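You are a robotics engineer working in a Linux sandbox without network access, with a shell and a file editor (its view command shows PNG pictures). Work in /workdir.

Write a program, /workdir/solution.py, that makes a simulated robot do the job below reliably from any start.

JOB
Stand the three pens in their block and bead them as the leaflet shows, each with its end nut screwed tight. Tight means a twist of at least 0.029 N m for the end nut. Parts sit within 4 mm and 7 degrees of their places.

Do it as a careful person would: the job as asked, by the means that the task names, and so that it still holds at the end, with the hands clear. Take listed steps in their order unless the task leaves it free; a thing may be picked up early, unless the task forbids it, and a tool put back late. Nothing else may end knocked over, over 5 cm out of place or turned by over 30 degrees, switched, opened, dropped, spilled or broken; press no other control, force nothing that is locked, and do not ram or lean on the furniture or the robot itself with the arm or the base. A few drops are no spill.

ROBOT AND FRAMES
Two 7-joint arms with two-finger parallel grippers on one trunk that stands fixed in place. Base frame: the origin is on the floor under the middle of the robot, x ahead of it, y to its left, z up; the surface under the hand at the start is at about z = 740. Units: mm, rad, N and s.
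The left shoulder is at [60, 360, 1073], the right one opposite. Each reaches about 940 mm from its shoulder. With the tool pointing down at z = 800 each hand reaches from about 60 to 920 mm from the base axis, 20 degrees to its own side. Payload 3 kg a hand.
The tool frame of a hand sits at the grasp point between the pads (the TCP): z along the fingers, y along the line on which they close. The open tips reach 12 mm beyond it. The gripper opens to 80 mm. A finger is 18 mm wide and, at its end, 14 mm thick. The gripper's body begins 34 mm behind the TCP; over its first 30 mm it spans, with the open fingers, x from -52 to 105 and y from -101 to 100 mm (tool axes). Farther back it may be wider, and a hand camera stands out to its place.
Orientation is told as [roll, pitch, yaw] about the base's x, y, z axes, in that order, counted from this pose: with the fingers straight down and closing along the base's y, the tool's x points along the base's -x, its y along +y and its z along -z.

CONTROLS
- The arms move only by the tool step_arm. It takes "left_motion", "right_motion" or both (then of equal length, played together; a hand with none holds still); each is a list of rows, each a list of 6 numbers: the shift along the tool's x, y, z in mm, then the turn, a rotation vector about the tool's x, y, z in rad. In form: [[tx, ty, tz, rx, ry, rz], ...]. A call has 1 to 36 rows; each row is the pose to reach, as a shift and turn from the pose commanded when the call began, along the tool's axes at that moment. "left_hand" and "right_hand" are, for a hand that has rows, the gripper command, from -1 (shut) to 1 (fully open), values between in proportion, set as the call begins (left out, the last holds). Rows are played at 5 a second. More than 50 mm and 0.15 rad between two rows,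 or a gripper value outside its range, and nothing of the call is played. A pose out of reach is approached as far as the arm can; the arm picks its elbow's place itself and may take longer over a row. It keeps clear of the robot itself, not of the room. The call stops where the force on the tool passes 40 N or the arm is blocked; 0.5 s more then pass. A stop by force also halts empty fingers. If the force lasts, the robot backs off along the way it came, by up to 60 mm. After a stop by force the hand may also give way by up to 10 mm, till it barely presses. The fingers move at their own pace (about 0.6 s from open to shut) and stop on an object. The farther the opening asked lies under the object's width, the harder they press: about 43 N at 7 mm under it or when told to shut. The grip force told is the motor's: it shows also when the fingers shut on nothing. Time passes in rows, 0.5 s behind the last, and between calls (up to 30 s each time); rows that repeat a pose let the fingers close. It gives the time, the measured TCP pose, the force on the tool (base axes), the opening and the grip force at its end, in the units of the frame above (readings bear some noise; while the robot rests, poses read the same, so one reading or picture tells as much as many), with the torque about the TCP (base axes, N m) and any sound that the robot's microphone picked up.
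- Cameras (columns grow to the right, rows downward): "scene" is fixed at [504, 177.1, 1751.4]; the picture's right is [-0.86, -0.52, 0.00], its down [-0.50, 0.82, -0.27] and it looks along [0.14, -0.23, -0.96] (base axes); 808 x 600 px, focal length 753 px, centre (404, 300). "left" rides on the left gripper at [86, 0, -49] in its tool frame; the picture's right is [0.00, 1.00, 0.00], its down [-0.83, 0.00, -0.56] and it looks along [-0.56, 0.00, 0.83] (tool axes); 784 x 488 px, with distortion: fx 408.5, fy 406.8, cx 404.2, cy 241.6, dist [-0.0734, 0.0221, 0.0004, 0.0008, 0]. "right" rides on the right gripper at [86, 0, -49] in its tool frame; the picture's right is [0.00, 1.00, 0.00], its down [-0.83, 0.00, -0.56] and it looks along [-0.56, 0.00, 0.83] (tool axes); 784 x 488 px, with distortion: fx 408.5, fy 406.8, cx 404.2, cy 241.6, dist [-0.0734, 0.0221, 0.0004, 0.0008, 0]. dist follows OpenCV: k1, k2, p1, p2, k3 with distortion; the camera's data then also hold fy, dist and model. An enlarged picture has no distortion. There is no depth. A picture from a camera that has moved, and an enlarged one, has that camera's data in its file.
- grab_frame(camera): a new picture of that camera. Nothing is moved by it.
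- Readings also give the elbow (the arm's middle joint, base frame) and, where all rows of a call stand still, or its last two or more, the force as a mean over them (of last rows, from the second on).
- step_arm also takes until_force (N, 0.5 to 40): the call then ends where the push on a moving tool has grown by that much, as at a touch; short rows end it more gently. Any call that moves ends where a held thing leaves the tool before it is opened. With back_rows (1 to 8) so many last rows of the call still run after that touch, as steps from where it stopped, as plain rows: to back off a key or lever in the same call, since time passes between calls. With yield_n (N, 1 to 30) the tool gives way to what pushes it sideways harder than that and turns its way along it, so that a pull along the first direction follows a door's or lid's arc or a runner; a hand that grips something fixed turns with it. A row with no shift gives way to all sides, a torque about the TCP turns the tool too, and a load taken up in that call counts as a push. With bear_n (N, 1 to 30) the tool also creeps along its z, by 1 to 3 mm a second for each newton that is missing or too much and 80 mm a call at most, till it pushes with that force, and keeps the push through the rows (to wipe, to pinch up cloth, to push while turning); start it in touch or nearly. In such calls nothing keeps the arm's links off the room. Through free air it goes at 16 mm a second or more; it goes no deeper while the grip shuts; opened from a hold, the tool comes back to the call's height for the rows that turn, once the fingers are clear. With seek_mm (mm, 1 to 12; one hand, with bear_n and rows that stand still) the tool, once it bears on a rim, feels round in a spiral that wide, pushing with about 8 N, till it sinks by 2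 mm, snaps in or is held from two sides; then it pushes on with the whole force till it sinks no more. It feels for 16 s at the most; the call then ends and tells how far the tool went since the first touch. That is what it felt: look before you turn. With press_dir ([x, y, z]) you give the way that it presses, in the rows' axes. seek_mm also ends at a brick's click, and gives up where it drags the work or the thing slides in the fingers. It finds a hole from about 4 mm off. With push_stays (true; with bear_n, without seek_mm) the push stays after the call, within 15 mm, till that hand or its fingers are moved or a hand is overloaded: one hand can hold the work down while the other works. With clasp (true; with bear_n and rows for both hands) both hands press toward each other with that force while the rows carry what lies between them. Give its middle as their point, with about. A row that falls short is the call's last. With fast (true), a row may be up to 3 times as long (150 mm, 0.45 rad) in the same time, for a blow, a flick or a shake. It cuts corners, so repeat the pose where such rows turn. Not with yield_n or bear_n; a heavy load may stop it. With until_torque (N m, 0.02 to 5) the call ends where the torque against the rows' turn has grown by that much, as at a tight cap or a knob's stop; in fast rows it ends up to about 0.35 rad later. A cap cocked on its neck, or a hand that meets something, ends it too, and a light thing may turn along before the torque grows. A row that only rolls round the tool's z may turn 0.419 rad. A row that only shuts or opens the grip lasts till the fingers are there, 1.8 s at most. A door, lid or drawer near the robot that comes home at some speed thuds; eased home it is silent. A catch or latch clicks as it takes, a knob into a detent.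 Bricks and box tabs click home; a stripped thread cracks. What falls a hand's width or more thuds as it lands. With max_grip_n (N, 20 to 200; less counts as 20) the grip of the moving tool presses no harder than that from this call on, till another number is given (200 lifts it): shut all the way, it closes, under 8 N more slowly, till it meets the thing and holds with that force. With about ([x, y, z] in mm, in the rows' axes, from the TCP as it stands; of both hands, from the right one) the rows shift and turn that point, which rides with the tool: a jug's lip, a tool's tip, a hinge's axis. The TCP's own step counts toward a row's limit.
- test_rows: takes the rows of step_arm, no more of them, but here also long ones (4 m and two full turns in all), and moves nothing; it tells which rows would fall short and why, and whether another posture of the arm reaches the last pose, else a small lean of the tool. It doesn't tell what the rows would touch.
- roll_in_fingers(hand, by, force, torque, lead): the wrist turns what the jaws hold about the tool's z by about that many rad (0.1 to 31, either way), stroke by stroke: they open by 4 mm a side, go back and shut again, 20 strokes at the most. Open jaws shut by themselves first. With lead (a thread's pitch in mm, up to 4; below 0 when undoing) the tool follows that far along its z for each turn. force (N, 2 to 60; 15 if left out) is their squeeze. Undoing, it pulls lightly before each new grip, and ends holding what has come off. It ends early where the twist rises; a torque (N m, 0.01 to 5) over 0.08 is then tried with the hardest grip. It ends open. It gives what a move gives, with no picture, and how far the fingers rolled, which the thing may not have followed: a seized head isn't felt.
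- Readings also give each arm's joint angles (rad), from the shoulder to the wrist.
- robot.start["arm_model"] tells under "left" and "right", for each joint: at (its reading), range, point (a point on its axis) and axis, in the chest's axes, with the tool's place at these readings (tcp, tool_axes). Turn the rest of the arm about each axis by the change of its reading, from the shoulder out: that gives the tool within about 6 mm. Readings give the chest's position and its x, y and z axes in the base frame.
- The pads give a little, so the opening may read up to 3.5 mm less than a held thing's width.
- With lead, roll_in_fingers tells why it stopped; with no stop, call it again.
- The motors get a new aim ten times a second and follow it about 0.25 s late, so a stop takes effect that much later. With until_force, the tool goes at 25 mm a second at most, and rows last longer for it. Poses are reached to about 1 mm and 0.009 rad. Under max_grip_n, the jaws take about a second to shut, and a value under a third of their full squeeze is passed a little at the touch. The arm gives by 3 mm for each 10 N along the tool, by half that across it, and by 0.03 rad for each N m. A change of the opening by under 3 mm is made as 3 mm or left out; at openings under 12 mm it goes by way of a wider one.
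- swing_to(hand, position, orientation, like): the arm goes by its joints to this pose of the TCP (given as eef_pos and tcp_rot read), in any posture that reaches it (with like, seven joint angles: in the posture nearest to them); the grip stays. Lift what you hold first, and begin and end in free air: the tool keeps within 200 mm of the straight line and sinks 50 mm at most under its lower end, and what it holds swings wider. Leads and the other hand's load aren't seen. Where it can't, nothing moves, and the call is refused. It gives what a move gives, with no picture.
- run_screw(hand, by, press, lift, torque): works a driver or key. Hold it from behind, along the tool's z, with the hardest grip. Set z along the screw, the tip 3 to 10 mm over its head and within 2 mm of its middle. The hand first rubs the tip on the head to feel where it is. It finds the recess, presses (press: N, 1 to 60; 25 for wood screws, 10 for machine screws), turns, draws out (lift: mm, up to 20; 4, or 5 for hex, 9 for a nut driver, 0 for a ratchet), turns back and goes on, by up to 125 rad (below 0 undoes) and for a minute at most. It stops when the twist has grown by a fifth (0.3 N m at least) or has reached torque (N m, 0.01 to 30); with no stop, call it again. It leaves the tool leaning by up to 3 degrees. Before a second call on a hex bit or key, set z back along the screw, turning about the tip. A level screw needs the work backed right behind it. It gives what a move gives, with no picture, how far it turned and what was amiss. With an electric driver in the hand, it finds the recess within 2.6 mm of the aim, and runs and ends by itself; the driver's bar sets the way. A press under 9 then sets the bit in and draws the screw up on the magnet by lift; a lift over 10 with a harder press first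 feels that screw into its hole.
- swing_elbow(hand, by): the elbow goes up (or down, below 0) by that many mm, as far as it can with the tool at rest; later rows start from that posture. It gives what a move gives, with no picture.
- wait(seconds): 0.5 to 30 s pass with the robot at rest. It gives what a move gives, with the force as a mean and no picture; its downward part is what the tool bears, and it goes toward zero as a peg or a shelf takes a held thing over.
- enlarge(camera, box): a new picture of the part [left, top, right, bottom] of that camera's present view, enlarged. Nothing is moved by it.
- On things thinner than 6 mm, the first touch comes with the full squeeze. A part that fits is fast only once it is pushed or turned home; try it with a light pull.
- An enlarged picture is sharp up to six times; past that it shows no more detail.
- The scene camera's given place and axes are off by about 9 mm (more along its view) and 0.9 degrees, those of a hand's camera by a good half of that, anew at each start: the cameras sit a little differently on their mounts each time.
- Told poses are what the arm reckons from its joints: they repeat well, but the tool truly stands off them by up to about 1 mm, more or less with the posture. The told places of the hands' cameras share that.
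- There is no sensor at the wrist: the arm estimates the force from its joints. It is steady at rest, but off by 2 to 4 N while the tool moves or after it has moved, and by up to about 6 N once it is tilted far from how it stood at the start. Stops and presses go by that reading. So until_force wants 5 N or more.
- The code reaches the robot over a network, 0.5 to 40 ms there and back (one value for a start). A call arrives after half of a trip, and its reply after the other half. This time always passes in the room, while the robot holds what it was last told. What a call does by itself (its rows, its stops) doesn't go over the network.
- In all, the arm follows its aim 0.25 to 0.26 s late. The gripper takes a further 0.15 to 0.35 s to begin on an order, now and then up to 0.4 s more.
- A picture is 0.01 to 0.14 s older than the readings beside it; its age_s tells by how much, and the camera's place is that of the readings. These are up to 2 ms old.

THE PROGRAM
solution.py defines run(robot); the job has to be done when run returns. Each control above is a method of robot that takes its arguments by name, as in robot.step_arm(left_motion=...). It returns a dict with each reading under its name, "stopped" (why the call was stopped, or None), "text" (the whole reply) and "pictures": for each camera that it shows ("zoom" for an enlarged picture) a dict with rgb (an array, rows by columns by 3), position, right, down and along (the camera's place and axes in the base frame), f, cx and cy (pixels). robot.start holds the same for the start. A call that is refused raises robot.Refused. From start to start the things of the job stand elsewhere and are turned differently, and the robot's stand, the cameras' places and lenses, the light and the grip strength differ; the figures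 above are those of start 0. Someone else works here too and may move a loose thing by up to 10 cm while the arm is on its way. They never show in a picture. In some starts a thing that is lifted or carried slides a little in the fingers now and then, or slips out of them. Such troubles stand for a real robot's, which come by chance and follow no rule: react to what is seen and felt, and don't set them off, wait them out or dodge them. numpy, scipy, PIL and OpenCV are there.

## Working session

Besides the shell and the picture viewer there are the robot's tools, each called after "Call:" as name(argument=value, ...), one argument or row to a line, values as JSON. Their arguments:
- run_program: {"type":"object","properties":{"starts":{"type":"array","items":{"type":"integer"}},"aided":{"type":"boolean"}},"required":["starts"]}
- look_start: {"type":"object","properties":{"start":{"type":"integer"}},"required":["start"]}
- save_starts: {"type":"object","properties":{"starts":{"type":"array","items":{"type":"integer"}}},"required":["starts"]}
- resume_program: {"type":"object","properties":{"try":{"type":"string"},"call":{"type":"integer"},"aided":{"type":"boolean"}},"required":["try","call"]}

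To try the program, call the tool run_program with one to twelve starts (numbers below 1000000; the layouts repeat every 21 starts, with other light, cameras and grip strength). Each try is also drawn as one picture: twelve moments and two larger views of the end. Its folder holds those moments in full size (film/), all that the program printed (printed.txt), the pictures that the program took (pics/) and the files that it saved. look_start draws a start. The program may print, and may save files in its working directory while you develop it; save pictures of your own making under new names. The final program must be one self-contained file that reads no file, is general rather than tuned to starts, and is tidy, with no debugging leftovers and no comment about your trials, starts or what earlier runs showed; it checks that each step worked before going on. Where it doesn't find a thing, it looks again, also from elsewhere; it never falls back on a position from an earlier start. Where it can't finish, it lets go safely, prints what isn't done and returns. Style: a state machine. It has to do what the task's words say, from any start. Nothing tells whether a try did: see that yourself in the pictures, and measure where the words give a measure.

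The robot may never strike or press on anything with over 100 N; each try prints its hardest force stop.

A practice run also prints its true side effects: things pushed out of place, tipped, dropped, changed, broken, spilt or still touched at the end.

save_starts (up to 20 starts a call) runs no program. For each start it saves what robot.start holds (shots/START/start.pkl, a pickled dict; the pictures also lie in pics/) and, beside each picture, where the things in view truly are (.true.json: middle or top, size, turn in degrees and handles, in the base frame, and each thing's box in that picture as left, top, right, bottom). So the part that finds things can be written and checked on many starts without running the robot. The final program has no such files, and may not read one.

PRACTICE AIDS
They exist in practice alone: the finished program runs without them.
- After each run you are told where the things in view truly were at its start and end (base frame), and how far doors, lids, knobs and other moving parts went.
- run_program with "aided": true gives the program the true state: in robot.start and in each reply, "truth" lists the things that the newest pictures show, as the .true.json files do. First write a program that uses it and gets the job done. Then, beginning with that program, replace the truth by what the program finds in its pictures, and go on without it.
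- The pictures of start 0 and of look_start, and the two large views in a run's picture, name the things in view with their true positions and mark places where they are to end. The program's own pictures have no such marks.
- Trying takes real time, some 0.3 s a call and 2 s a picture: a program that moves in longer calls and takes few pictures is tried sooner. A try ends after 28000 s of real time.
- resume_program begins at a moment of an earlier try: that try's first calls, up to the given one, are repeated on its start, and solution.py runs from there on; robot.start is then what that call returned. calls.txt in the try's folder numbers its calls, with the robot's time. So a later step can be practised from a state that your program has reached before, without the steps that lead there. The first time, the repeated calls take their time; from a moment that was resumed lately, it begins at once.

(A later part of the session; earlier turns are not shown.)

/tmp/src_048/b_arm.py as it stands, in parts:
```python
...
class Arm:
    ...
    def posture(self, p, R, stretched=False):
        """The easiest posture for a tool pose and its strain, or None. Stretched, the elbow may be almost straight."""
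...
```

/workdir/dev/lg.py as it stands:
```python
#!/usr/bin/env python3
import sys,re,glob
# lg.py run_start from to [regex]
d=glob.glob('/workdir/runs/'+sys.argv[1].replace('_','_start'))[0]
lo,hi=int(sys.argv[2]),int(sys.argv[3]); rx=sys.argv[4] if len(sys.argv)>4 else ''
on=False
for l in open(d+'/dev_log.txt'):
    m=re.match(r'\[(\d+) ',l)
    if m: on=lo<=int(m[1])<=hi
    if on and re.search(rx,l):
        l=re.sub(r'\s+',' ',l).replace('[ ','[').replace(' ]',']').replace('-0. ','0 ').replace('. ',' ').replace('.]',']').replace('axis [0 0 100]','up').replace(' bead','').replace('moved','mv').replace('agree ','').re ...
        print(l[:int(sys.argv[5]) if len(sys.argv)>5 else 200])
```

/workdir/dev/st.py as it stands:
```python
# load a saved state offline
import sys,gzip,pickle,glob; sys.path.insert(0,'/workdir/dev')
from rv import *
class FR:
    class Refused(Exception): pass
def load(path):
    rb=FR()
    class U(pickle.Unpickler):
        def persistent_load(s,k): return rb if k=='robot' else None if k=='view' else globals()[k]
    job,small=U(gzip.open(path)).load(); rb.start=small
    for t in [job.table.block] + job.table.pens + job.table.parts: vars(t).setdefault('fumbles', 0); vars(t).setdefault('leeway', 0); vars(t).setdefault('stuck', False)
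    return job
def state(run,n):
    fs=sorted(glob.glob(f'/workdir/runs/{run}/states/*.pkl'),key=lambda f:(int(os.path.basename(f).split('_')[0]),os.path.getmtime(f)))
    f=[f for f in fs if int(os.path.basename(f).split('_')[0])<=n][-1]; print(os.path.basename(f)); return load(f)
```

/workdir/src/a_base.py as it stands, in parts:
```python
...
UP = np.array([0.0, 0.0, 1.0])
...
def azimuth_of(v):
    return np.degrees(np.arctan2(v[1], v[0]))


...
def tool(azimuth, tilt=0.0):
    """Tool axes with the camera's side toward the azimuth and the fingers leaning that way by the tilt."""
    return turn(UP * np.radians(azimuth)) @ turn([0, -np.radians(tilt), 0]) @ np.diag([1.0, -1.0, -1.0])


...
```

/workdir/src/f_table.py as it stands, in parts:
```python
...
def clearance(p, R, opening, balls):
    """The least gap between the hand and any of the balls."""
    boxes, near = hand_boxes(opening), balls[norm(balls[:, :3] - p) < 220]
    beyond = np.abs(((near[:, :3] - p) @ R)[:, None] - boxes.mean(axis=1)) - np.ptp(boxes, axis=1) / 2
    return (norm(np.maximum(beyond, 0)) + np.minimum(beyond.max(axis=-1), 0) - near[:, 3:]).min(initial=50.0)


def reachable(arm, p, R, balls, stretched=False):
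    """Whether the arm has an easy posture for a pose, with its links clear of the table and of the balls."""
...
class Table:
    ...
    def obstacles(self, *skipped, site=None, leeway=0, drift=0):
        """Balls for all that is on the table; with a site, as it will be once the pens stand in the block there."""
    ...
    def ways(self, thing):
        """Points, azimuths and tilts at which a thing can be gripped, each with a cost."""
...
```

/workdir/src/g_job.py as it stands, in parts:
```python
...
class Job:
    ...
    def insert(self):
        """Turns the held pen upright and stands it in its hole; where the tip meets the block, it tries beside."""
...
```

Call:
resume_program(
  try="runs/048_start105",
  call=935,
  aided=true,
)

```text
start 105: the program ran to its end; ended at 1570 s after 292 calls; force stops 0; side effects: bp teal nut is still touched; picture: runs/053_start105/film.png
truly, at the start (base frame, mm): pen block middle [709.0, 71.0, 763.0], turned 20.0 degrees; pink pen middle [728.0, 247.0, 759.0], turned -84.0 degrees; white round bead middle [741.0, -403.0, 750.0], turned 113.0 degrees; red diamond bead middle [597.0, -187.0, 750.0], turned -127.0 degrees; yellow round bead middle [657.0, -129.0, 750.0], turned 132.0 degrees; teal pen middle [734.0, 196.0, 759.0], turned -84.0 degrees; blue barrel bead middle [642.0, -338.0, 750.0], turned -41.0 degrees; white diamond bead middle [592.0, -61.0, 750.0], turned 68.0 degrees; green round bead middle [720.0, -40.0, 750.0], turned 43.0 degrees; black pen middle [723.0, 296.0, 759.0], turned -84.0 degrees; orange round bead middle [913.0, -250.0, 750.0], turned -35.0 degrees; purple barrel bead middle [770.0, -60.0, 750.0], turned -160.0 degrees; pink diamond bead middle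 [625.0, -282.0, 750.0], turned 180.0 degrees; end nut middle [787.0, -275.0, 756.0], turned -95.0 degrees; end nut middle [791.0, -227.0, 756.0], turned -95.0 degrees; end nut middle [834.0, -341.0, 754.0], turned 91.0 degrees
truly, at the end (base frame, mm): pen block middle [637.0, 34.0, 763.0], turned 100.0 degrees; pink pen middle [648.0, -34.0, 822.0], turned -114.0 degrees; white round bead middle [647.0, -33.0, 840.0], turned 152.0 degrees; red diamond bead middle [647.0, -33.0, 860.0], turned -115.0 degrees; yellow round bead middle [646.0, -33.0, 880.0], turned 68.0 degrees; teal pen middle [636.0, 35.0, 822.0], turned -47.0 degrees; blue barrel bead middle [636.0, 35.0, 840.0], turned 9.0 degrees; white diamond bead middle [636.0, 35.0, 860.0], turned 82.0 degrees; green round bead middle [636.0, 36.0, 880.0], turned -104.0 degrees; black pen middle [626.0, 102.0, 822.0], turned -89.0 degrees; orange round bead middle [626.0, 103.0, 840.0], turned -100.0 degrees; purple barrel bead middle [627.0, 102.0, 860.0], turned 28.0 degrees; pink diamond bead middle [626.0, 102.0, 880.0], turned 135.0 degrees; end nut middle [646.0, -32.0, 900.0], turned -67.0 degrees; end nut middle [673.0, -135.0, 777.0], turned -85.0 degrees; end nut middle [635.0, 36.0, 901.0], turned -119.0 degrees
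The green round bead is on the teal pen.
The pink diamond bead is on the black pen.
The steel nut is on the pink pen.
The steel nut is on the teal pen.
['n'] > _S['until']: raise RuntimeError('enough')
                                                  ^^^^^^^^^^^^^^^^^^^^^^^^^^^^
RuntimeError: enough
```

```bash
cd /workdir && python3 dev/lg.py 053_105 935 1350 '^\[\d+ \d+s\] (fetch|set_down|draw|insert|SETB|  STOP|  off|  NOTE|  SOUND|  block|  grip)|loc\w* 2.*pen block' 170 | head -30
```

```text
[935 0s] fetch pink diamond right [624.9 -281 753.5] [195 0] off [0 0 3.2] 
[943 1217s] grip 21.2 
[954 1232s] fetch steel nut right [791.1 -225.6 761.5] [210 0] off [0 0 4.9] 
[964 1244s] grip 12.2 
[990 1278s] grip 9.9 
[992 1280s] grip 9.9 
[1019 1319s] loc 2 [637.6 33.3 762.9] mv [-0.4 1.3 -0.3] up 0.78 | pen block err [0.6 0.3 -0.1] t 0 
[1039 1343s] fetch pink diamond left [587.7 46.7 756.2] [189.6 -25] off [-2.8 0 7.8] 
[1048 1356s] grip 21.2 
[1051 1357s] set_down pink diamond left [584.9 44.5 756.2] [189.7 -25.1] off [-2.4 0 7.6] 
[1066 1380s] fetch steel nut right [599.8 -28 756.2] [189.6 -25] off [-4.5 0 8.9] 
[1078 1401s] grip 12.2 
[1081 1402s] set_down steel nut right [597 -28.2 756.6] [189.6 -25] off [-4.8 0 9.5] 
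[1093 1417s] fetch green round right [720.4 -38.9 755.1] [0 -12] off [0.5 0 4.7] 
[1106 1436s] grip 20.2 
[1125 1455s] fetch pink diamond left [698.5 118.6 755.1] [15 -12] off [0.5 0 4.3] 
[1137 1474s] grip 21.4 
[1156 1492s] fetch steel nut right [787.3 -273.7 761.5] [180 0] off [0 0 4.3] 
[1169 1509s] grip 12.2 
[1189 1527s] fetch steel nut right [687.9 -378.1 753.5] [180 0] off [0 0 4.4] 
[1197 1538s] grip 12.2 
[1216 1556s] fetch steel nut right [672.8 -133.7 753.5] [-75 0] off [0 0 4.5] 
[1224 1568s] grip 12.2 
```

Call:
run_program(
  starts=[112,113,114,115,116,117,118,119,120,121,122,123],
  aided=true,
)

```text
start 112: the program ran to its end; ended at 1421 s after 1015 calls; force stops 0; side effects: none; picture: runs/054_start112/film.png
truly, at the start (base frame, mm): pen block middle [764.0, 199.0, 763.0], turned -58.0 degrees; pink pen middle [768.0, 419.0, 759.0], turned -89.0 degrees; white round bead middle [599.0, -138.0, 750.0], turned -55.0 degrees; red diamond bead middle [604.0, -13.0, 750.0], turned -70.0 degrees; yellow round bead middle [597.0, 51.0, 750.0], turned -63.0 degrees; teal pen middle [769.0, 368.0, 759.0], turned -89.0 degrees; blue barrel bead middle [816.0, -273.0, 750.0], turned 15.0 degrees; white diamond bead middle [622.0, 158.0, 750.0], turned -107.0 degrees; green round bead middle [613.0, 205.0, 750.0], turned 173.0 degrees; black pen middle [768.0, 469.0, 759.0], turned -89.0 degrees; orange round bead middle [658.0, -258.0, 750.0], turned 137.0 degrees; purple barrel bead middle [576.0, 120.0, 750.0], turned 124.0 degrees; pink diamond bead middle [652.0, -121.0, 758.0], turned 63.0 degrees; end nut middle [725.0, -137.0, 756.0], turned -97.0 degrees; end nut middle [717.0, -45.0, 754.0], turned -10.0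 degrees; end nut middle [769.0, -190.0, 756.0], turned -97.0 degrees
truly, at the end (base frame, mm): pen block middle [635.0, 40.0, 763.0], turned -98.0 degrees; pink pen middle [647.0, 108.0, 822.0], turned -111.0 degrees; white round bead middle [647.0, 108.0, 840.0], turned -79.0 degrees; red diamond bead middle [647.0, 107.0, 860.0], turned -44.0 degrees; yellow round bead middle [648.0, 107.0, 880.0], turned 150.0 degrees; teal pen middle [636.0, 39.0, 822.0], turned -112.0 degrees; blue barrel bead middle [636.0, 39.0, 840.0], turned 54.0 degrees; white diamond bead middle [635.0, 38.0, 860.0], turned -169.0 degrees; green round bead middle [636.0, 38.0, 880.0], turned -141.0 degrees; black pen middle [625.0, -28.0, 822.0], turned -111.0 degrees; orange round bead middle [624.0, -28.0, 840.0], turned 143.0 degrees; purple barrel bead middle [624.0, -27.0, 860.0], turned 117.0 degrees; pink diamond bead middle [624.0, -27.0, 880.0], turned -33.0 degrees; end nut middle [636.0, 38.0, 898.0], turned -69.0 degrees; end nut middle [648.0, 106.0, 898.0], turned -71.0 degrees; end nut middle [624.0, -26.0, 898.0], turned -75.0 degrees
The black pen stands.
The teal pen stands.
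The pink pen stands.
The white round bead is on the pink pen.
The blue barrel bead is on the teal pen.
The orange round bead is on the black pen.
The red diamond bead is on the pink pen.
The white diamond bead is on the teal pen.
The purple barrel bead is on the black pen.
The yellow round bead is on the pink pen.
The green round bead is on the teal pen.
The pink diamond bead is on the black pen.
The steel nut is on the pink pen.
The steel nut is on the teal pen.
The steel nut is on the black pen.
The nut on the black pen is tight.
The nut on the teal pen is tight.
The nut on the pink pen is tight.
The three pens are beaded and their nuts are tight.

start 113: the program ran to its end; ended at 1427 s after 1009 calls; force stops 0; side effects: none; picture: runs/054_start113/film.png
truly, at the start (base frame, mm): pen block middle [604.0, 134.0, 763.0], turned -87.0 degrees; pink pen middle [723.0, 443.0, 759.0], turned -97.0 degrees; white round bead middle [704.0, -245.0, 750.0], turned 24.0 degrees; red diamond bead middle [775.0, 85.0, 750.0], turned 83.0 degrees; yellow round bead middle [788.0, 143.0, 750.0], turned 9.0 degrees; teal pen middle [717.0, 392.0, 759.0], turned -97.0 degrees; blue barrel bead middle [724.0, -231.0, 750.0], turned -117.0 degrees; white diamond bead middle [739.0, -36.0, 758.0], turned 17.0 degrees; green round bead middle [770.0, 333.0, 750.0], turned -127.0 degrees; black pen middle [728.0, 492.0, 759.0], turned -97.0 degrees; orange round bead middle [649.0, -232.0, 750.0], turned 95.0 degrees; purple barrel bead middle [705.0, 178.0, 750.0], turned 51.0 degrees; pink diamond bead middle [689.0, -125.0, 758.0], turned 0.0 degrees; end nut middle [730.0, -119.0, 756.0], turned -90.0 degrees; end nut middle [730.0, -71.0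, 756.0], turned -90.0 degrees; end nut middle [795.0, -168.0, 754.0], turned -121.0 degrees
truly, at the end (base frame, mm): pen block middle [623.0, 27.0, 763.0], turned -97.0 degrees; pink pen middle [630.0, 96.0, 822.0], turned -107.0 degrees; white round bead middle [629.0, 96.0, 840.0], turned 32.0 degrees; red diamond bead middle [629.0, 96.0, 860.0], turned -122.0 degrees; yellow round bead middle [628.0, 96.0, 880.0], turned 14.0 degrees; teal pen middle [624.0, 27.0, 822.0], turned -86.0 degrees; blue barrel bead middle [624.0, 26.0, 840.0], turned -151.0 degrees; white diamond bead middle [625.0, 26.0, 860.0], turned -53.0 degrees; green round bead middle [626.0, 26.0, 880.0], turned -153.0 degrees; black pen middle [614.0, -41.0, 822.0], turned -109.0 degrees; orange round bead middle [614.0, -40.0, 840.0], turned 94.0 degrees; purple barrel bead middle [614.0, -40.0, 860.0], turned 134.0 degrees; pink diamond bead middle [614.0, -40.0, 880.0], turned -107.0 degrees; end nut middle [625.0, 26.0, 898.0], turned -68.0 degrees; end nut middle [628.0, 96.0, 898.0], turned -71.0 degrees; end nut middle [614.0, -40.0, 898.0], turned -56.0 degrees
The black pen stands.
The teal pen stands.
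The pink pen stands.
The white round bead is on the pink pen.
The blue barrel bead is on the teal pen.
The orange round bead is on the black pen.
Setback in fetch: the red diamond bead is not where it was
The red diamond bead is on the pink pen.
The white diamond bead is on the teal pen.
The purple barrel bead is on the black pen.
The yellow round bead is on the pink pen.
The green round bead is on the teal pen.
The pink diamond bead is on the black pen.
The steel nut is on the pink pen.
The steel nut is on the teal pen.
The steel nut is on the black pen.
The nut on the black pen is tight.
The nut on the teal pen is tight.
The nut on the pink pen is tight.
The three pens are beaded and their nuts are tight.

start 114: the program ran to its end; ended at 1021 s after 670 calls; force stops 1, the hardest at 40 N; side effects: none; picture: runs/054_start114/film.png
truly, at the start (base frame, mm): pen block middle [757.0, 73.0, 763.0], turned -87.0 degrees; pink pen middle [682.0, 346.0, 759.0], turned -92.0 degrees; white round bead middle [728.0, -334.0, 750.0], turned 53.0 degrees; red diamond bead middle [689.0, -55.0, 750.0], turned 179.0 degrees; yellow round bead middle [675.0, 138.0, 750.0], turned 169.0 degrees; teal pen middle [680.0, 295.0, 759.0], turned -92.0 degrees; blue barrel bead middle [780.0, -350.0, 750.0], turned -86.0 degrees; white diamond bead middle [638.0, -64.0, 750.0], turned -47.0 degrees; green round bead middle [849.0, 98.0, 750.0], turned -74.0 degrees; black pen middle [684.0, 396.0, 759.0], turned -92.0 degrees; orange round bead middle [791.0, -196.0, 750.0], turned 142.0 degrees; purple barrel bead middle [584.0, 50.0, 750.0], turned -169.0 degrees; pink diamond bead middle [603.0, -269.0, 758.0], turned -27.0 degrees; end nut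 middle [664.0, -252.0, 756.0], turned -82.0 degrees; end nut middle [592.0, -160.0, 754.0], turned -135.0 degrees; end nut middle [736.0, -294.0, 754.0], turned -97.0 degrees
truly, at the end (base frame, mm): pen block middle [791.0, -9.0, 763.0], turned -93.0 degrees; pink pen middle [682.0, 346.0, 759.0], turned -92.0 degrees; white round bead middle [728.0, -334.0, 750.0], turned 53.0 degrees; red diamond bead middle [688.0, -55.0, 750.0], turned 178.0 degrees; yellow round bead middle [675.0, 138.0, 750.0], turned 169.0 degrees; teal pen middle [680.0, 295.0, 759.0], turned -92.0 degrees; blue barrel bead middle [780.0, -350.0, 750.0], turned -86.0 degrees; white diamond bead middle [638.0, -64.0, 750.0], turned -47.0 degrees; green round bead middle [849.0, 98.0, 750.0], turned -74.0 degrees; black pen middle [684.0, 396.0, 759.0], turned -92.0 degrees; orange round bead middle [791.0, -196.0, 750.0], turned 142.0 degrees; purple barrel bead middle [584.0, 50.0, 750.0], turned -169.0 degrees; pink diamond bead middle [603.0, -269.0, 758.0], turned -27.0 degrees; end nut middle [664.0, -252.0, 756.0], turned -82.0 degrees; end nut middle [592.0, -160.0, 754.0], turned -135.0 degrees; end nut middle [736.0, -294.0, 754.0], turned -97.0 degrees
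Setback in set_down: the right arm did not get to [ 765. -140.  769.]: stopped in row 1 (right hand): the force on the tool passed its limit at 40 N (the readings are from after the stop); the commanded pose is now the measured one
Setback in choose: there is no room for the block
Setback in choose: there is no room for the block
Setback in choose: there is no room for the block
Setback in choose: there is no room for the block
Setback in choose: there is no room for the block
Setback in choose: there is no room for the block
Setback in choose: there is no room for the block
Setback in choose: there is no room for the block
Setback in choose: there is no room for the block
Setback in choose: there is no room for the block
Setback in choose: there is no room for the block
Setback in choose: there is no room for the block
Not done: the pink pen does not stand; the teal pen does not stand; the black pen does not stand

start 115: the program ran to its end; ended at 2069 s after 1491 calls; force stops 0; side effects: none; picture: runs/054_start115/film.png
truly, at the start (base frame, mm): pen block middle [703.0, 148.0, 763.0], turned -1.0 degrees; pink pen middle [721.0, 377.0, 759.0], turned -81.0 degrees; white round bead middle [608.0, -182.0, 750.0], turned -77.0 degrees; red diamond bead middle [598.0, 60.0, 750.0], turned 143.0 degrees; yellow round bead middle [694.0, 75.0, 750.0], turned -117.0 degrees; teal pen middle [730.0, 327.0, 759.0], turned -81.0 degrees; blue barrel bead middle [817.0, -204.0, 758.0], turned -86.0 degrees; white diamond bead middle [716.0, -21.0, 758.0], turned 35.0 degrees; green round bead middle [742.0, 250.0, 750.0], turned 14.0 degrees; black pen middle [713.0, 426.0, 759.0], turned -81.0 degrees; orange round bead middle [736.0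, -308.0, 750.0], turned 74.0 degrees; purple barrel bead middle [815.0, 45.0, 750.0], turned -117.0 degrees; pink diamond bead middle [621.0, -103.0, 750.0], turned -77.0 degrees; end nut middle [742.0, -136.0, 756.0], turned -89.0 degrees; end nut middle [740.0, -88.0, 756.0], turned -89.0 degrees; end nut middle [843.0, -178.0, 747.0], turned 85.0 degrees
truly, at the end (base frame, mm): pen block middle [613.0, -11.0, 763.0], turned -82.0 degrees; pink pen middle [604.0, 59.0, 822.0], turned -94.0 degrees; white round bead middle [604.0, 60.0, 840.0], turned -124.0 degrees; red diamond bead middle [604.0, 60.0, 860.0], turned -20.0 degrees; yellow round bead middle [604.0, 61.0, 880.0], turned 3.0 degrees; teal pen middle [613.0, -11.0, 822.0], turned -94.0 degrees; blue barrel bead middle [613.0, -10.0, 840.0], turned -49.0 degrees; white diamond bead middle [613.0, -10.0, 860.0], turned -118.0 degrees; green round bead middle [613.0, -10.0, 880.0], turned -9.0 degrees; black pen middle [624.0, -81.0, 822.0], turned -159.0 degrees; orange round bead middle [624.0, -82.0, 840.0], turned 102.0 degrees; purple barrel bead middle [625.0, -82.0, 860.0], turned -78.0 degrees; pink diamond bead middle [625.0, -82.0, 880.0], turned -64.0 degrees; end nut middle [613.0, -11.0, 898.0], turned -76.0 degrees; end nut middle [604.0, 60.0, 898.0], turned 65.0 degrees; end nut middle [625.0, -81.0, 898.0], turned -48.0 degrees
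Setback in lift: the left arm did not get to [701. 148. 806.]: stopped in row 4 (left hand): the held thing left the tool; the commanded pose is now the measured one
Setback in insert: the left arm did not get to [610. 139. 885.]: stopped in row 3 (left hand): the held thing left the tool; the commanded pose is now the measured one
Setback in lift: the left arm did not get to [612.  50. 806.]: stopped in row 4 (left hand): the held thing left the tool; the commanded pose is now the measured one
The black pen stands.
The teal pen stands.
The pink pen stands.
The white round bead is on the pink pen.
The blue barrel bead is on the teal pen.
The orange round bead is on the black pen.
The red diamond bead is on the pink pen.
The white diamond bead is on the teal pen.
The purple barrel bead is on the black pen.
Setback in thread: the yellow round bead does not go onto the rod
The yellow round bead is on the pink pen.
The green round bead is on the teal pen.
The pink diamond bead is on the black pen.
Setback in thread: the right arm did not get to [688. -31. 935.]: stopped in row 6 (right hand): the held thing left the tool; the commanded pose is now the measured one
The steel nut is on the pink pen.
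The steel nut is on the teal pen.
The steel nut is on the black pen.
The nut on the black pen is tight.
The nut on the teal pen is tight.
The nut on the pink pen is tight.
The three pens are beaded and their nuts are tight.

start 116: the program ran to its end; ended at 1356 s after 1013 calls; force stops 0; side effects: none; picture: runs/054_start116/film.png
truly, at the start (base frame, mm): pen block middle [640.0, 16.0, 763.0], turned -112.0 degrees; pink pen middle [831.0, 250.0, 759.0], turned -120.0 degrees; white round bead middle [664.0, -304.0, 750.0], turned -23.0 degrees; red diamond bead middle [746.0, -20.0, 750.0], turned -65.0 degrees; yellow round bead middle [756.0, 83.0, 750.0], turned -108.0 degrees; teal pen middle [805.0, 206.0, 759.0], turned -120.0 degrees; blue barrel bead middle [638.0, -419.0, 750.0], turned 54.0 degrees; white diamond bead middle [859.0, -95.0, 750.0], turned 121.0 degrees; green round bead middle [805.0, -37.0, 750.0], turned -97.0 degrees; black pen middle [856.0, 293.0, 759.0], turned -120.0 degrees; orange round bead middle [616.0, -335.0, 750.0], turned -42.0 degrees; purple barrel bead middle [739.0, -151.0, 758.0], turned 38.0 degrees; pink diamond bead middle [747.0, -270.0, 758.0], turned -96.0 degrees; end nut middle [797.0, -275.0, 756.0], turned -96.0 degrees; end nut middle [802.0, -227.0, 756.0], turned -96.0 degrees; end nut middle [842.0, -328.0, 756.0], turned -96.0 degrees
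truly, at the end (base frame, mm): pen block middle [648.0, 26.0, 763.0], turned -81.0 degrees; pink pen middle [637.0, 94.0, 822.0], turned -94.0 degrees; red diamond bead middle [637.0, 95.0, 860.0], turned 168.0 degrees; yellow round bead middle [637.0, 95.0, 880.0], turned -109.0 degrees; teal pen middle [648.0, 25.0, 822.0], turned -97.0 degrees; blue barrel bead middle [648.0, 25.0, 840.0], turned 99.0 degrees; white diamond bead middle [648.0, 24.0, 860.0], turned 80.0 degrees; green round bead middle [648.0, 24.0, 880.0], turned -34.0 degrees; black pen middle [659.0, -44.0, 822.0], turned -94.0 degrees; orange round bead middle [659.0, -44.0, 840.0], turned -17.0 degrees; purple barrel bead middle [659.0, -44.0, 860.0], turned 77.0 degrees; pink diamond bead middle [659.0, -44.0, 880.0], turned -88.0 degrees; end nut middle [659.0, -44.0, 898.0], turned -93.0 degrees; end nut middle [637.0, 94.0, 898.0], turned -87.0 degrees; end nut middle [648.0, 24.0, 898.0], turned -63.0 degrees
The black pen stands.
The teal pen stands.
The pink pen stands.
The white round bead is on the pink pen.
The blue barrel bead is on the teal pen.
The orange round bead is on the black pen.
The red diamond bead is on the pink pen.
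The white diamond bead is on the teal pen.
The purple barrel bead is on the black pen.
Setback in thread: the yellow round bead does not go onto the rod
The yellow round bead is on the pink pen.
The green round bead is on the teal pen.
The pink diamond bead is on the black pen.
The steel nut is on the pink pen.
The steel nut is on the teal pen.
The steel nut is on the black pen.
The nut on the black pen is tight.
The nut on the teal pen is tight.
The nut on the pink pen is tight.
The three pens are beaded and their nuts are tight.

start 117: the program ran to its end; ended at 1279 s after 928 calls; force stops 0; side effects: none; picture: runs/054_start117/film.png
truly, at the start (base frame, mm): pen block middle [705.0, 110.0, 763.0], turned 120.0 degrees; pink pen middle [759.0, 332.0, 759.0], turned -105.0 degrees; white round bead middle [628.0, -113.0, 750.0], turned 173.0 degrees; red diamond bead middle [817.0, 205.0, 750.0], turned 51.0 degrees; yellow round bead middle [791.0, -46.0, 750.0], turned -95.0 degrees; teal pen middle [746.0, 283.0, 759.0], turned -105.0 degrees; blue barrel bead middle [811.0, -339.0, 750.0], turned -60.0 degrees; white diamond bead middle [592.0, -36.0, 750.0], turned -102.0 degrees; green round bead middle [808.0, -161.0, 758.0], turned -71.0 degrees; black pen middle [772.0, 381.0, 759.0], turned -105.0 degrees; orange round bead middle [624.0, -288.0, 750.0], turned -66.0 degrees; purple barrel bead middle [590.0, 36.0, 750.0], turned 161.0 degrees; pink diamond bead middle [689.0, -221.0, 758.0], turned -92.0 degrees; end nut middle [739.0, -222.0, 756.0], turned -92.0 degrees; end nut middle [740.0, -174.0, 756.0], turned -92.0 degrees; end nut middle [761.0, -269.0, 754.0], turned 34.0 degrees
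truly, at the end (base frame, mm): pen block middle [683.0, 27.0, 763.0], turned 99.0 degrees; pink pen middle [693.0, -41.0, 822.0], turned -93.0 degrees; white round bead middle [692.0, -40.0, 840.0], turned 166.0 degrees; red diamond bead middle [693.0, -40.0, 860.0], turned 30.0 degrees; yellow round bead middle [692.0, -39.0, 880.0], turned -88.0 degrees; teal pen middle [684.0, 27.0, 822.0], turned -70.0 degrees; blue barrel bead middle [684.0, 27.0, 840.0], turned -22.0 degrees; white diamond bead middle [685.0, 27.0, 860.0], turned -83.0 degrees; green round bead middle [685.0, 27.0, 880.0], turned -97.0 degrees; black pen middle [672.0, 96.0, 822.0], turned -73.0 degrees; orange round bead middle [673.0, 97.0, 840.0], turned -26.0 degrees; purple barrel bead middle [673.0, 97.0, 860.0], turned 142.0 degrees; pink diamond bead middle [673.0, 97.0, 880.0], turned -81.0 degrees; end nut middle [685.0, 27.0, 898.0], turned -71.0 degrees; end nut middle [692.0, -39.0, 898.0], turned -98.0 degrees; end nut middle [672.0, 97.0, 898.0], turned -45.0 degrees
The pink pen stands.
The teal pen stands.
The black pen stands.
The white round bead is on the pink pen.
The blue barrel bead is on the teal pen.
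The orange round bead is on the black pen.
The red diamond bead is on the pink pen.
The white diamond bead is on the teal pen.
The purple barrel bead is on the black pen.
The yellow round bead is on the pink pen.
The green round bead is on the teal pen.
The pink diamond bead is on the black pen.
The steel nut is on the pink pen.
The steel nut is on the teal pen.
The steel nut is on the black pen.
The nut on the pink pen is tight.
The nut on the teal pen is tight.
The nut on the black pen is tight.
The three pens are beaded and their nuts are tight.

start 118: the program ran to its end; ended at 1439 s after 1018 calls; force stops 0; side effects: none; picture: runs/054_start118/film.png
truly, at the start (base frame, mm): pen block middle [752.0, -101.0, 763.0], turned 7.0 degrees; pink pen middle [713.0, 133.0, 759.0], turned -108.0 degrees; white round bead middle [778.0, -462.0, 750.0], turned 108.0 degrees; red diamond bead middle [827.0, 0.0, 750.0], turned 162.0 degrees; yellow round bead middle [594.0, -167.0, 750.0], turned 98.0 degrees; teal pen middle [697.0, 84.0, 759.0], turned -108.0 degrees; blue barrel bead middle [575.0, -347.0, 750.0], turned -149.0 degrees; white diamond bead middle [663.0, -15.0, 750.0], turned 26.0 degrees; green round bead middle [873.0, -147.0, 750.0], turned -41.0 degrees; black pen middle [728.0, 180.0, 759.0], turned -108.0 degrees; orange round bead middle [647.0, -400.0, 750.0], turned -51.0 degrees; purple barrel bead middle [577.0, -110.0, 750.0], turned -130.0 degrees; pink diamond bead middle [729.0, -313.0, 758.0], turned -72.0 degrees; end nut middle [793.0, -306.0, 756.0], turned -95.0 degrees; end nut middle [797.0, -258.0, 756.0], turned -95.0 degrees; end nut middle [838.0, -358.0, 756.0], turned -95.0 degrees
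truly, at the end (base frame, mm): pen block middle [669.0, -107.0, 763.0], turned -82.0 degrees; pink pen middle [660.0, -38.0, 822.0], turned -95.0 degrees; white round bead middle [661.0, -39.0, 840.0], turned 144.0 degrees; red diamond bead middle [661.0, -39.0, 860.0], turned -171.0 degrees; yellow round bead middle [661.0, -40.0, 880.0], turned 109.0 degrees; teal pen middle [671.0, -107.0, 822.0], turned -73.0 degrees; blue barrel bead middle [671.0, -107.0, 840.0], turned -125.0 degrees; white diamond bead middle [672.0, -108.0, 860.0], turned 20.0 degrees; green round bead middle [672.0, -108.0, 880.0], turned 49.0 degrees; black pen middle [680.0, -177.0, 822.0], turned -92.0 degrees; orange round bead middle [680.0, -178.0, 840.0], turned -36.0 degrees; purple barrel bead middle [680.0, -178.0, 860.0], turned -146.0 degrees; pink diamond bead middle [680.0, -179.0, 880.0], turned -116.0 degrees; end nut middle [673.0, -108.0, 898.0], turned -74.0 degrees; end nut middle [661.0, -40.0, 898.0], turned -101.0 degrees; end nut middle [681.0, -179.0, 898.0], turned -82.0 degrees
The black pen stands.
The teal pen stands.
The pink pen stands.
The white round bead is on the pink pen.
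The blue barrel bead is on the teal pen.
The orange round bead is on the black pen.
The red diamond bead is on the pink pen.
The white diamond bead is on the teal pen.
The purple barrel bead is on the black pen.
The yellow round bead is on the pink pen.
The green round bead is on the teal pen.
The pink diamond bead is on the black pen.
The steel nut is on the pink pen.
The steel nut is on the teal pen.
The steel nut is on the black pen.
The nut on the black pen is tight.
The nut on the teal pen is tight.
The nut on the pink pen is tight.
The three pens are beaded and their nuts are tight.

start 119: the program ran to its end; ended at 1336 s after 929 calls; force stops 0; side effects: none; picture: runs/054_start119/film.png
truly, at the start (base frame, mm): pen block middle [741.0, 1.0, 763.0], turned 3.0 degrees; pink pen middle [811.0, 259.0, 759.0], turned -66.0 degrees; white round bead middle [715.0, -366.0, 750.0], turned -31.0 degrees; red diamond bead middle [687.0, -68.0, 750.0], turned 140.0 degrees; yellow round bead middle [637.0, -101.0, 750.0], turned 151.0 degrees; teal pen middle [832.0, 212.0, 759.0], turned -66.0 degrees; blue barrel bead middle [793.0, -286.0, 749.0], turned -174.0 degrees; white diamond bead middle [689.0, -132.0, 750.0], turned 170.0 degrees; green round bead middle [808.0, 80.0, 750.0], turned -87.0 degrees; black pen middle [791.0, 304.0, 759.0], turned -66.0 degrees; orange round bead middle [795.0, -336.0, 750.0], turned -57.0 degrees; purple barrel bead middle [737.0, -149.0, 758.0], turned -108.0 degrees; pink diamond bead middle [762.0, -198.0, 758.0], turned -82.0 degrees; end nut middle [811.0, -191.0, 756.0], turned -82.0 degrees; end nut middle [805.0, -143.0, 756.0], turned -82.0 degrees; end nut middle [867.0,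 -232.0, 756.0], turned -82.0 degrees
truly, at the end (base frame, mm): pen block middle [660.0, 49.0, 763.0], turned -83.0 degrees; pink pen middle [653.0, 118.0, 822.0], turned -94.0 degrees; white round bead middle [653.0, 117.0, 840.0], turned 8.0 degrees; red diamond bead middle [654.0, 117.0, 860.0], turned 132.0 degrees; yellow round bead middle [655.0, 117.0, 880.0], turned 142.0 degrees; teal pen middle [661.0, 48.0, 822.0], turned -96.0 degrees; blue barrel bead middle [660.0, 48.0, 840.0], turned -91.0 degrees; white diamond bead middle [661.0, 48.0, 860.0], turned 99.0 degrees; green round bead middle [661.0, 48.0, 880.0], turned 157.0 degrees; black pen middle [670.0, -20.0, 822.0], turned -95.0 degrees; orange round bead middle [671.0, -19.0, 840.0], turned -26.0 degrees; purple barrel bead middle [671.0, -19.0, 860.0], turned -65.0 degrees; pink diamond bead middle [672.0, -18.0, 880.0], turned -64.0 degrees; end nut middle [655.0, 117.0, 898.0], turned -89.0 degrees; end nut middle [673.0, -18.0, 898.0], turned -66.0 degrees; end nut middle [661.0, 48.0, 898.0], turned -60.0 degrees
The black pen stands.
The teal pen stands.
The pink pen stands.
The white round bead is on the pink pen.
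The blue barrel bead is on the teal pen.
The orange round bead is on the black pen.
The red diamond bead is on the pink pen.
The white diamond bead is on the teal pen.
The purple barrel bead is on the black pen.
The yellow round bead is on the pink pen.
The green round bead is on the teal pen.
The pink diamond bead is on the black pen.
The steel nut is on the pink pen.
The steel nut is on the teal pen.
The steel nut is on the black pen.
The nut on the black pen is tight.
The nut on the teal pen is tight.
The nut on the pink pen is tight.
The three pens are beaded and their nuts are tight.

start 120: the program ran to its end; ended at 1437 s after 1029 calls; force stops 0; side effects: none; picture: runs/054_start120/film.png
truly, at the start (base frame, mm): pen block middle [766.0, 177.0, 763.0], turned -2.0 degrees; pink pen middle [733.0, 356.0, 759.0], turned -94.0 degrees; white round bead middle [705.0, -211.0, 758.0], turned -77.0 degrees; red diamond bead middle [612.0, -12.0, 750.0], turned -128.0 degrees; yellow round bead middle [589.0, -120.0, 750.0], turned 29.0 degrees; teal pen middle [729.0, 305.0, 759.0], turned -94.0 degrees; blue barrel bead middle [617.0, -289.0, 750.0], turned 174.0 degrees; white diamond bead middle [813.0, 54.0, 750.0], turned 157.0 degrees; green round bead middle [685.0, 49.0, 750.0], turned 174.0 degrees; black pen middle [736.0, 406.0, 759.0], turned -94.0 degrees; orange round bead middle [724.0, -358.0, 750.0], turned 166.0 degrees; purple barrel bead middle [609.0, 148.0, 750.0], turned -34.0 degrees; pink diamond bead middle [621.0, -199.0, 750.0], turned -64.0 degrees; end nut middle [743.0, -217.0, 756.0], turned -90.0 degrees; end nut middle [750.0, -163.0, 754.0], turned -139.0 degrees; end nut middle [794.0,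 -265.0, 756.0], turned -90.0 degrees
truly, at the end (base frame, mm): pen block middle [685.0, 38.0, 763.0], turned -82.0 degrees; pink pen middle [674.0, 107.0, 822.0], turned -93.0 degrees; white round bead middle [674.0, 107.0, 840.0], turned -57.0 degrees; red diamond bead middle [673.0, 107.0, 860.0], turned -110.0 degrees; yellow round bead middle [672.0, 106.0, 880.0], turned 33.0 degrees; teal pen middle [687.0, 38.0, 822.0], turned -70.0 degrees; blue barrel bead middle [687.0, 38.0, 840.0], turned -148.0 degrees; white diamond bead middle [688.0, 38.0, 860.0], turned 178.0 degrees; green round bead middle [689.0, 37.0, 880.0], turned 105.0 degrees; black pen middle [693.0, -31.0, 822.0], turned -92.0 degrees; orange round bead middle [692.0, -31.0, 840.0], turned -168.0 degrees; purple barrel bead middle [691.0, -31.0, 860.0], turned -36.0 degrees; pink diamond bead middle [691.0, -31.0, 880.0], turned -53.0 degrees; end nut middle [689.0, 37.0, 898.0], turned -66.0 degrees; end nut middle [672.0, 107.0, 898.0], turned -11.0 degrees; end nut middle [690.0, -31.0, 898.0], turned -56.0 degrees
Setback in fetch: the steel nut is not where it was
The black pen stands.
The teal pen stands.
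The pink pen stands.
The white round bead is on the pink pen.
The blue barrel bead is on the teal pen.
The orange round bead is on the black pen.
The red diamond bead is on the pink pen.
The white diamond bead is on the teal pen.
The purple barrel bead is on the black pen.
The yellow round bead is on the pink pen.
The green round bead is on the teal pen.
The pink diamond bead is on the black pen.
The steel nut is on the pink pen.
The steel nut is on the teal pen.
The steel nut is on the black pen.
The nut on the black pen is tight.
The nut on the teal pen is tight.
The nut on the pink pen is tight.
The three pens are beaded and their nuts are tight.

start 121: the program ran to its end; ended at 1262 s after 903 calls; force stops 0; side effects: none; picture: runs/054_start121/film.png
truly, at the start (base frame, mm): pen block middle [655.0, 93.0, 763.0], turned 83.0 degrees; pink pen middle [839.0, 296.0, 759.0], turned -117.0 degrees; white round bead middle [698.0, -264.0, 758.0], turned 58.0 degrees; red diamond bead middle [731.0, 12.0, 750.0], turned -133.0 degrees; yellow round bead middle [795.0, 29.0, 750.0], turned 72.0 degrees; teal pen middle [816.0, 250.0, 759.0], turned -117.0 degrees; blue barrel bead middle [812.0, -328.0, 750.0], turned 35.0 degrees; white diamond bead middle [691.0, -72.0, 750.0], turned 26.0 degrees; green round bead middle [642.0, -104.0, 750.0], turned -50.0 degrees; black pen middle [861.0, 341.0, 759.0], turned -117.0 degrees; orange round bead middle [871.0, -279.0, 750.0], turned -44.0 degrees; purple barrel bead middle [743.0, 71.0, 750.0], turned -170.0 degrees; pink diamond bead middle [601.0, -223.0, 750.0], turned -168.0 degrees; end nut middle [730.0, -219.0, 756.0], turned -90.0 degrees; end nut middle [730.0, -171.0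, 756.0], turned -90.0 degrees; end nut middle [780.0, -267.0, 756.0], turned -90.0 degrees
truly, at the end (base frame, mm): pen block middle [635.0, 49.0, 763.0], turned 82.0 degrees; pink pen middle [625.0, -21.0, 822.0], turned -108.0 degrees; white round bead middle [626.0, -22.0, 840.0], turned 76.0 degrees; red diamond bead middle [626.0, -23.0, 860.0], turned 95.0 degrees; yellow round bead middle [626.0, -23.0, 880.0], turned 131.0 degrees; teal pen middle [636.0, 48.0, 822.0], turned -89.0 degrees; blue barrel bead middle [636.0, 48.0, 840.0], turned 103.0 degrees; white diamond bead middle [637.0, 48.0, 860.0], turned -60.0 degrees; green round bead middle [637.0, 47.0, 880.0], turned -55.0 degrees; black pen middle [645.0, 117.0, 822.0], turned -110.0 degrees; orange round bead middle [645.0, 117.0, 840.0], turned -74.0 degrees; purple barrel bead middle [645.0, 116.0, 860.0], turned -26.0 degrees; pink diamond bead middle [645.0, 116.0, 880.0], turned -146.0 degrees; end nut middle [626.0, -23.0, 898.0], turned -100.0 degrees; end nut middle [645.0, 117.0, 898.0], turned -60.0 degrees; end nut middle [637.0, 47.0, 898.0], turned -54.0 degrees
The pink pen stands.
The teal pen stands.
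The black pen stands.
The white round bead is on the pink pen.
The blue barrel bead is on the teal pen.
The orange round bead is on the black pen.
The red diamond bead is on the pink pen.
The white diamond bead is on the teal pen.
The purple barrel bead is on the black pen.
The yellow round bead is on the pink pen.
The green round bead is on the teal pen.
The pink diamond bead is on the black pen.
The steel nut is on the pink pen.
The steel nut is on the teal pen.
The steel nut is on the black pen.
The nut on the pink pen is tight.
The nut on the teal pen is tight.
The nut on the black pen is tight.
The three pens are beaded and their nuts are tight.

start 122: the program ran to its end; ended at 1561 s after 1108 calls; force stops 0; side effects: none; picture: runs/054_start122/film.png
truly, at the start (base frame, mm): pen block middle [740.0, 110.0, 763.0], turned -90.0 degrees; pink pen middle [856.0, 386.0, 759.0], turned -97.0 degrees; white round bead middle [604.0, -207.0, 750.0], turned -80.0 degrees; red diamond bead middle [653.0, 6.0, 750.0], turned 27.0 degrees; yellow round bead middle [576.0, 20.0, 750.0], turned 150.0 degrees; teal pen middle [850.0, 335.0, 759.0], turned -97.0 degrees; blue barrel bead middle [851.0, -242.0, 750.0], turned -22.0 degrees; white diamond bead middle [806.0, 116.0, 750.0], turned 118.0 degrees; green round bead middle [636.0, 143.0, 750.0], turned 157.0 degrees; black pen middle [861.0, 436.0, 759.0], turned -97.0 degrees; orange round bead middle [721.0, -248.0, 758.0], turned -19.0 degrees; purple barrel bead middle [676.0, 260.0, 750.0], turned 58.0 degrees; pink diamond bead middle [678.0, -215.0, 758.0], turned 88.0 degrees; end nut middle [725.0, -190.0, 756.0], turned -84.0 degrees; end nut middle [720.0, -143.0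, 756.0], turned -84.0 degrees; end nut middle [795.0, -223.0, 754.0], turned 140.0 degrees
truly, at the end (base frame, mm): pen block middle [660.0, 50.0, 763.0], turned -82.0 degrees; pink pen middle [649.0, 120.0, 822.0], turned -94.0 degrees; white round bead middle [648.0, 120.0, 840.0], turned -63.0 degrees; red diamond bead middle [648.0, 120.0, 860.0], turned 108.0 degrees; yellow round bead middle [647.0, 120.0, 880.0], turned -174.0 degrees; teal pen middle [660.0, 50.0, 822.0], turned -74.0 degrees; blue barrel bead middle [660.0, 50.0, 840.0], turned 44.0 degrees; white diamond bead middle [661.0, 50.0, 860.0], turned 122.0 degrees; green round bead middle [661.0, 50.0, 880.0], turned 131.0 degrees; black pen middle [668.0, -20.0, 822.0], turned -93.0 degrees; orange round bead middle [667.0, -20.0, 840.0], turned -17.0 degrees; purple barrel bead middle [667.0, -20.0, 860.0], turned 82.0 degrees; pink diamond bead middle [666.0, -20.0, 880.0], turned 37.0 degrees; end nut middle [661.0, 50.0, 898.0], turned -67.0 degrees; end nut middle [646.0, 120.0, 898.0], turned -122.0 degrees; end nut middle [666.0, -20.0, 898.0], turned -106.0 degrees
The black pen stands.
The teal pen stands.
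The pink pen stands.
The white round bead is on the pink pen.
The blue barrel bead is on the teal pen.
The orange round bead is on the black pen.
The red diamond bead is on the pink pen.
The white diamond bead is on the teal pen.
The purple barrel bead is on the black pen.
The yellow round bead is on the pink pen.
The green round bead is on the teal pen.
The pink diamond bead is on the black pen.
The steel nut is on the pink pen.
The steel nut is on the teal pen.
The steel nut is on the black pen.
The nut on the black pen is tight.
The nut on the teal pen is tight.
The nut on the pink pen is tight.
The three pens are beaded and their nuts are tight.

start 123: the program ran to its end; ended at 1509 s after 1057 calls; force stops 0; side effects: none; picture: runs/054_start123/film.png
truly, at the start (base frame, mm): pen block middle [727.0, 195.0, 763.0], turned -86.0 degrees; pink pen middle [751.0, 451.0, 759.0], turned -82.0 degrees; white round bead middle [663.0, -157.0, 758.0], turned 34.0 degrees; red diamond bead middle [835.0, 25.0, 750.0], turned 168.0 degrees; yellow round bead middle [606.0, 128.0, 750.0], turned 106.0 degrees; teal pen middle [758.0, 400.0, 759.0], turned -82.0 degrees; blue barrel bead middle [785.0, -266.0, 750.0], turned 146.0 degrees; white diamond bead middle [769.0, 49.0, 750.0], turned 11.0 degrees; green round bead middle [857.0, 120.0, 750.0], turned -79.0 degrees; black pen middle [744.0, 501.0, 759.0], turned -82.0 degrees; orange round bead middle [845.0, -129.0, 750.0], turned -80.0 degrees; purple barrel bead middle [816.0, 101.0, 750.0], turned 78.0 degrees; pink diamond bead middle [614.0, -107.0, 750.0], turned -78.0 degrees; end nut middle [730.0, -119.0, 756.0], turned -90.0 degrees; end nut middle [730.0, -71.0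, 756.0], turned -90.0 degrees; end nut middle [797.0, -165.0, 754.0], turned -28.0 degrees
truly, at the end (base frame, mm): pen block middle [624.0, 50.0, 763.0], turned -98.0 degrees; pink pen middle [634.0, 119.0, 822.0], turned -109.0 degrees; white round bead middle [634.0, 118.0, 840.0], turned 93.0 degrees; red diamond bead middle [633.0, 119.0, 860.0], turned -117.0 degrees; yellow round bead middle [633.0, 118.0, 880.0], turned 128.0 degrees; teal pen middle [625.0, 49.0, 822.0], turned -86.0 degrees; blue barrel bead middle [625.0, 49.0, 840.0], turned -177.0 degrees; white diamond bead middle [625.0, 48.0, 860.0], turned 149.0 degrees; green round bead middle [625.0, 48.0, 880.0], turned -92.0 degrees; black pen middle [615.0, -20.0, 822.0], turned -107.0 degrees; orange round bead middle [615.0, -20.0, 840.0], turned -81.0 degrees; purple barrel bead middle [615.0, -20.0, 860.0], turned -20.0 degrees; pink diamond bead middle [615.0, -20.0, 880.0], turned -94.0 degrees; end nut middle [615.0, -20.0, 898.0], turned -69.0 degrees; end nut middle [634.0, 118.0, 898.0], turned -107.0 degrees; end nut middle [626.0, 48.0, 898.0], turned -92.0 degrees
The black pen stands.
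The teal pen stands.
The pink pen stands.
The white round bead is on the pink pen.
The blue barrel bead is on the teal pen.
The orange round bead is on the black pen.
The red diamond bead is on the pink pen.
The white diamond bead is on the teal pen.
The purple barrel bead is on the black pen.
The yellow round bead is on the pink pen.
The green round bead is on the teal pen.
The pink diamond bead is on the black pen.
The steel nut is on the pink pen.
Setback in thread: the right arm did not get to [ 700. -145.  798.]: stopped in row 5 (right hand): the held thing left the tool; the commanded pose is now the measured one
The steel nut is on the teal pen.
The steel nut is on the black pen.
The nut on the black pen is tight.
The nut on the teal pen is tight.
The nut on the pink pen is tight.
The three pens are beaded and their nuts are tight.
```

```bash
cd /workdir && python3 dev/lg.py 054_114 180 300 '^\[\d+ \d+s\] (fetch|set_down|lift|choose|SETB|  STOP|  off|  NOTE|  SOUND|  b|  grip|  fit)|loc\w* 1|pen block' 200 | head -30; cat > /tmp/t3.py <<'E'
import sys; sys.path.insert(0,'dev')
from st import *
fs=sorted(glob.glob('runs/054_start114/states/*_choose.pkl'),key=lambda f:int(os.path.basename(f).split('_')[0]))
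for f in fs[:2]:
    job=load(f); T=job.table
    print(f,'block',T.block.p,azimuth_of(T.block.R[:,0]),'board',T.board.p,azimuth_of(T.board.R[:,0]),'leaf',T.leaflet.min(0),T.leaflet.max(0))
    for a,az,t,c in T.ways(T.block):
        R=tool(az,t); b=T.obstacles(T.block)
        print(round(az),'gap',clearance(a,R,80,b),[(arm.side,arm.posture(a,R)[1],reachable(arm,a,R,b),reachable(arm,a+170*UP,R,b)) for arm in job.arms])
E
python3 /tmp/t3.py
```

```text
[189 249s] choose 
[189 249s] fetch red diamond right [687.6 -56.3 755.1] [210 -12] off [0.5 0 4.6] 
[194 259s] loc 1 [688.1 -56.1 750.6] mv [0.1 0 0] up 0.89 | red diamond err [-0.9 -1.1 0.6] t 0 
[199 265s] grip 21.2 
[199 265s] lift 
[200 265s] loc 1 [688.2 -56.1 750] mv [0.1 0 -0.5] axis [0 0.2 100] 0.88 | red diamond err [-0.8 -0.1 0] t 0 
[202 266s] loc 1 [687.5 -55.6 779.7] mv [0.1 0 0] axis [-0.4 -0.4 100] 0.76 | red diamond err [-0.5 -0.6 -0.3] t 0 
[202 266s] set_down red diamond right [687.5 -56.4 755] [209.6 -12] off [0.3 0 4.5] 
[205 270s] STOP step_arm stopped in row 1 (right hand): the force on the tool passed its limit at 40 N (the readings are from after the stop); the commanded pose is now the me [766.4 -139.6 795.5] 
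[205 270s] SETBACK the right arm did not get to [765 -140 769]: stopped in row 1 (right hand): the force on the tool passed its limit at 40 N (the readings are from after the stop); the commanded pose
[231 300s] fit 6 [660.1 -228.8 740] mv [0.1 1.2 0] az -81.7 share 0.85 
[231 300s] fit 6 [652.7 347.2 740] mv [0.7 -0.8 0] az -92.3 share 0.92 
[238 315s] fit 2 [791.2 -9.2 739.2] mv [-0.8 0.8 -0.8] az -93.0 share 0.62 
[238 315s] loc 2 [791.2 -9.2 762.4] mv [-6.8 0.8 -0.8] up 0.95 | pen block err [0.2 -0.2 -0.6] t 0 
[259 342s] choose 
[259 342s] SETBACK there is no room for the block 
[277 371s] fit 6 [660 -228.7 740] mv [0 -0.7 0] az -81.7 share 0.86 
[277 371s] fit 6 [652.4 347.2 740] mv [0.4 -0.8 0] az -92.3 share 0.89 
[284 385s] fit 2 [791.2 -9.1 739.3] mv [-0.8 0.9 -0.7] az -93.0 share 0.76 
[284 385s] loc 2 [791.2 -9.1 762.5] mv [-6.8 0.9 -0.7] up 0.96 | pen block err [0.2 -0.1 -0.5] t 0 
[299 407s] choose 
[299 407s] SETBACK there is no room for the block 
runs/054_start114/states/189_choose.pkl block [756.97  73.48 739.32] -87.39661432470785 board [ 659.92 -228.67  740.  ] -81.69719473363801 leaf [894. -24. 744.   6.] [1056.  372.  956.    6.]
-87 gap 29.881475944539183 [('left', np.float64(1.076733064594897), np.True_, np.True_), ('right', inf, False, False)]
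93 gap 29.881475944539183 [('left', np.float64(0.5215281727085284), np.True_, np.True_), ('right', inf, False, False)]
runs/054_start114/states/259_choose.pkl block [791.17  -9.21 739.19] -93.02014723678802 board [ 660.14 -228.83  740.  ] -81.67286899440197 leaf [906. -24. 744.   6.] [1056.  312.  956.    6.]
-93 gap 31.15827312841906 [('left', inf, False, False), ('right', inf, False, False)]
87 gap 31.15827312841906 [('left', inf, False, False), ('right', inf, False, False)]
```

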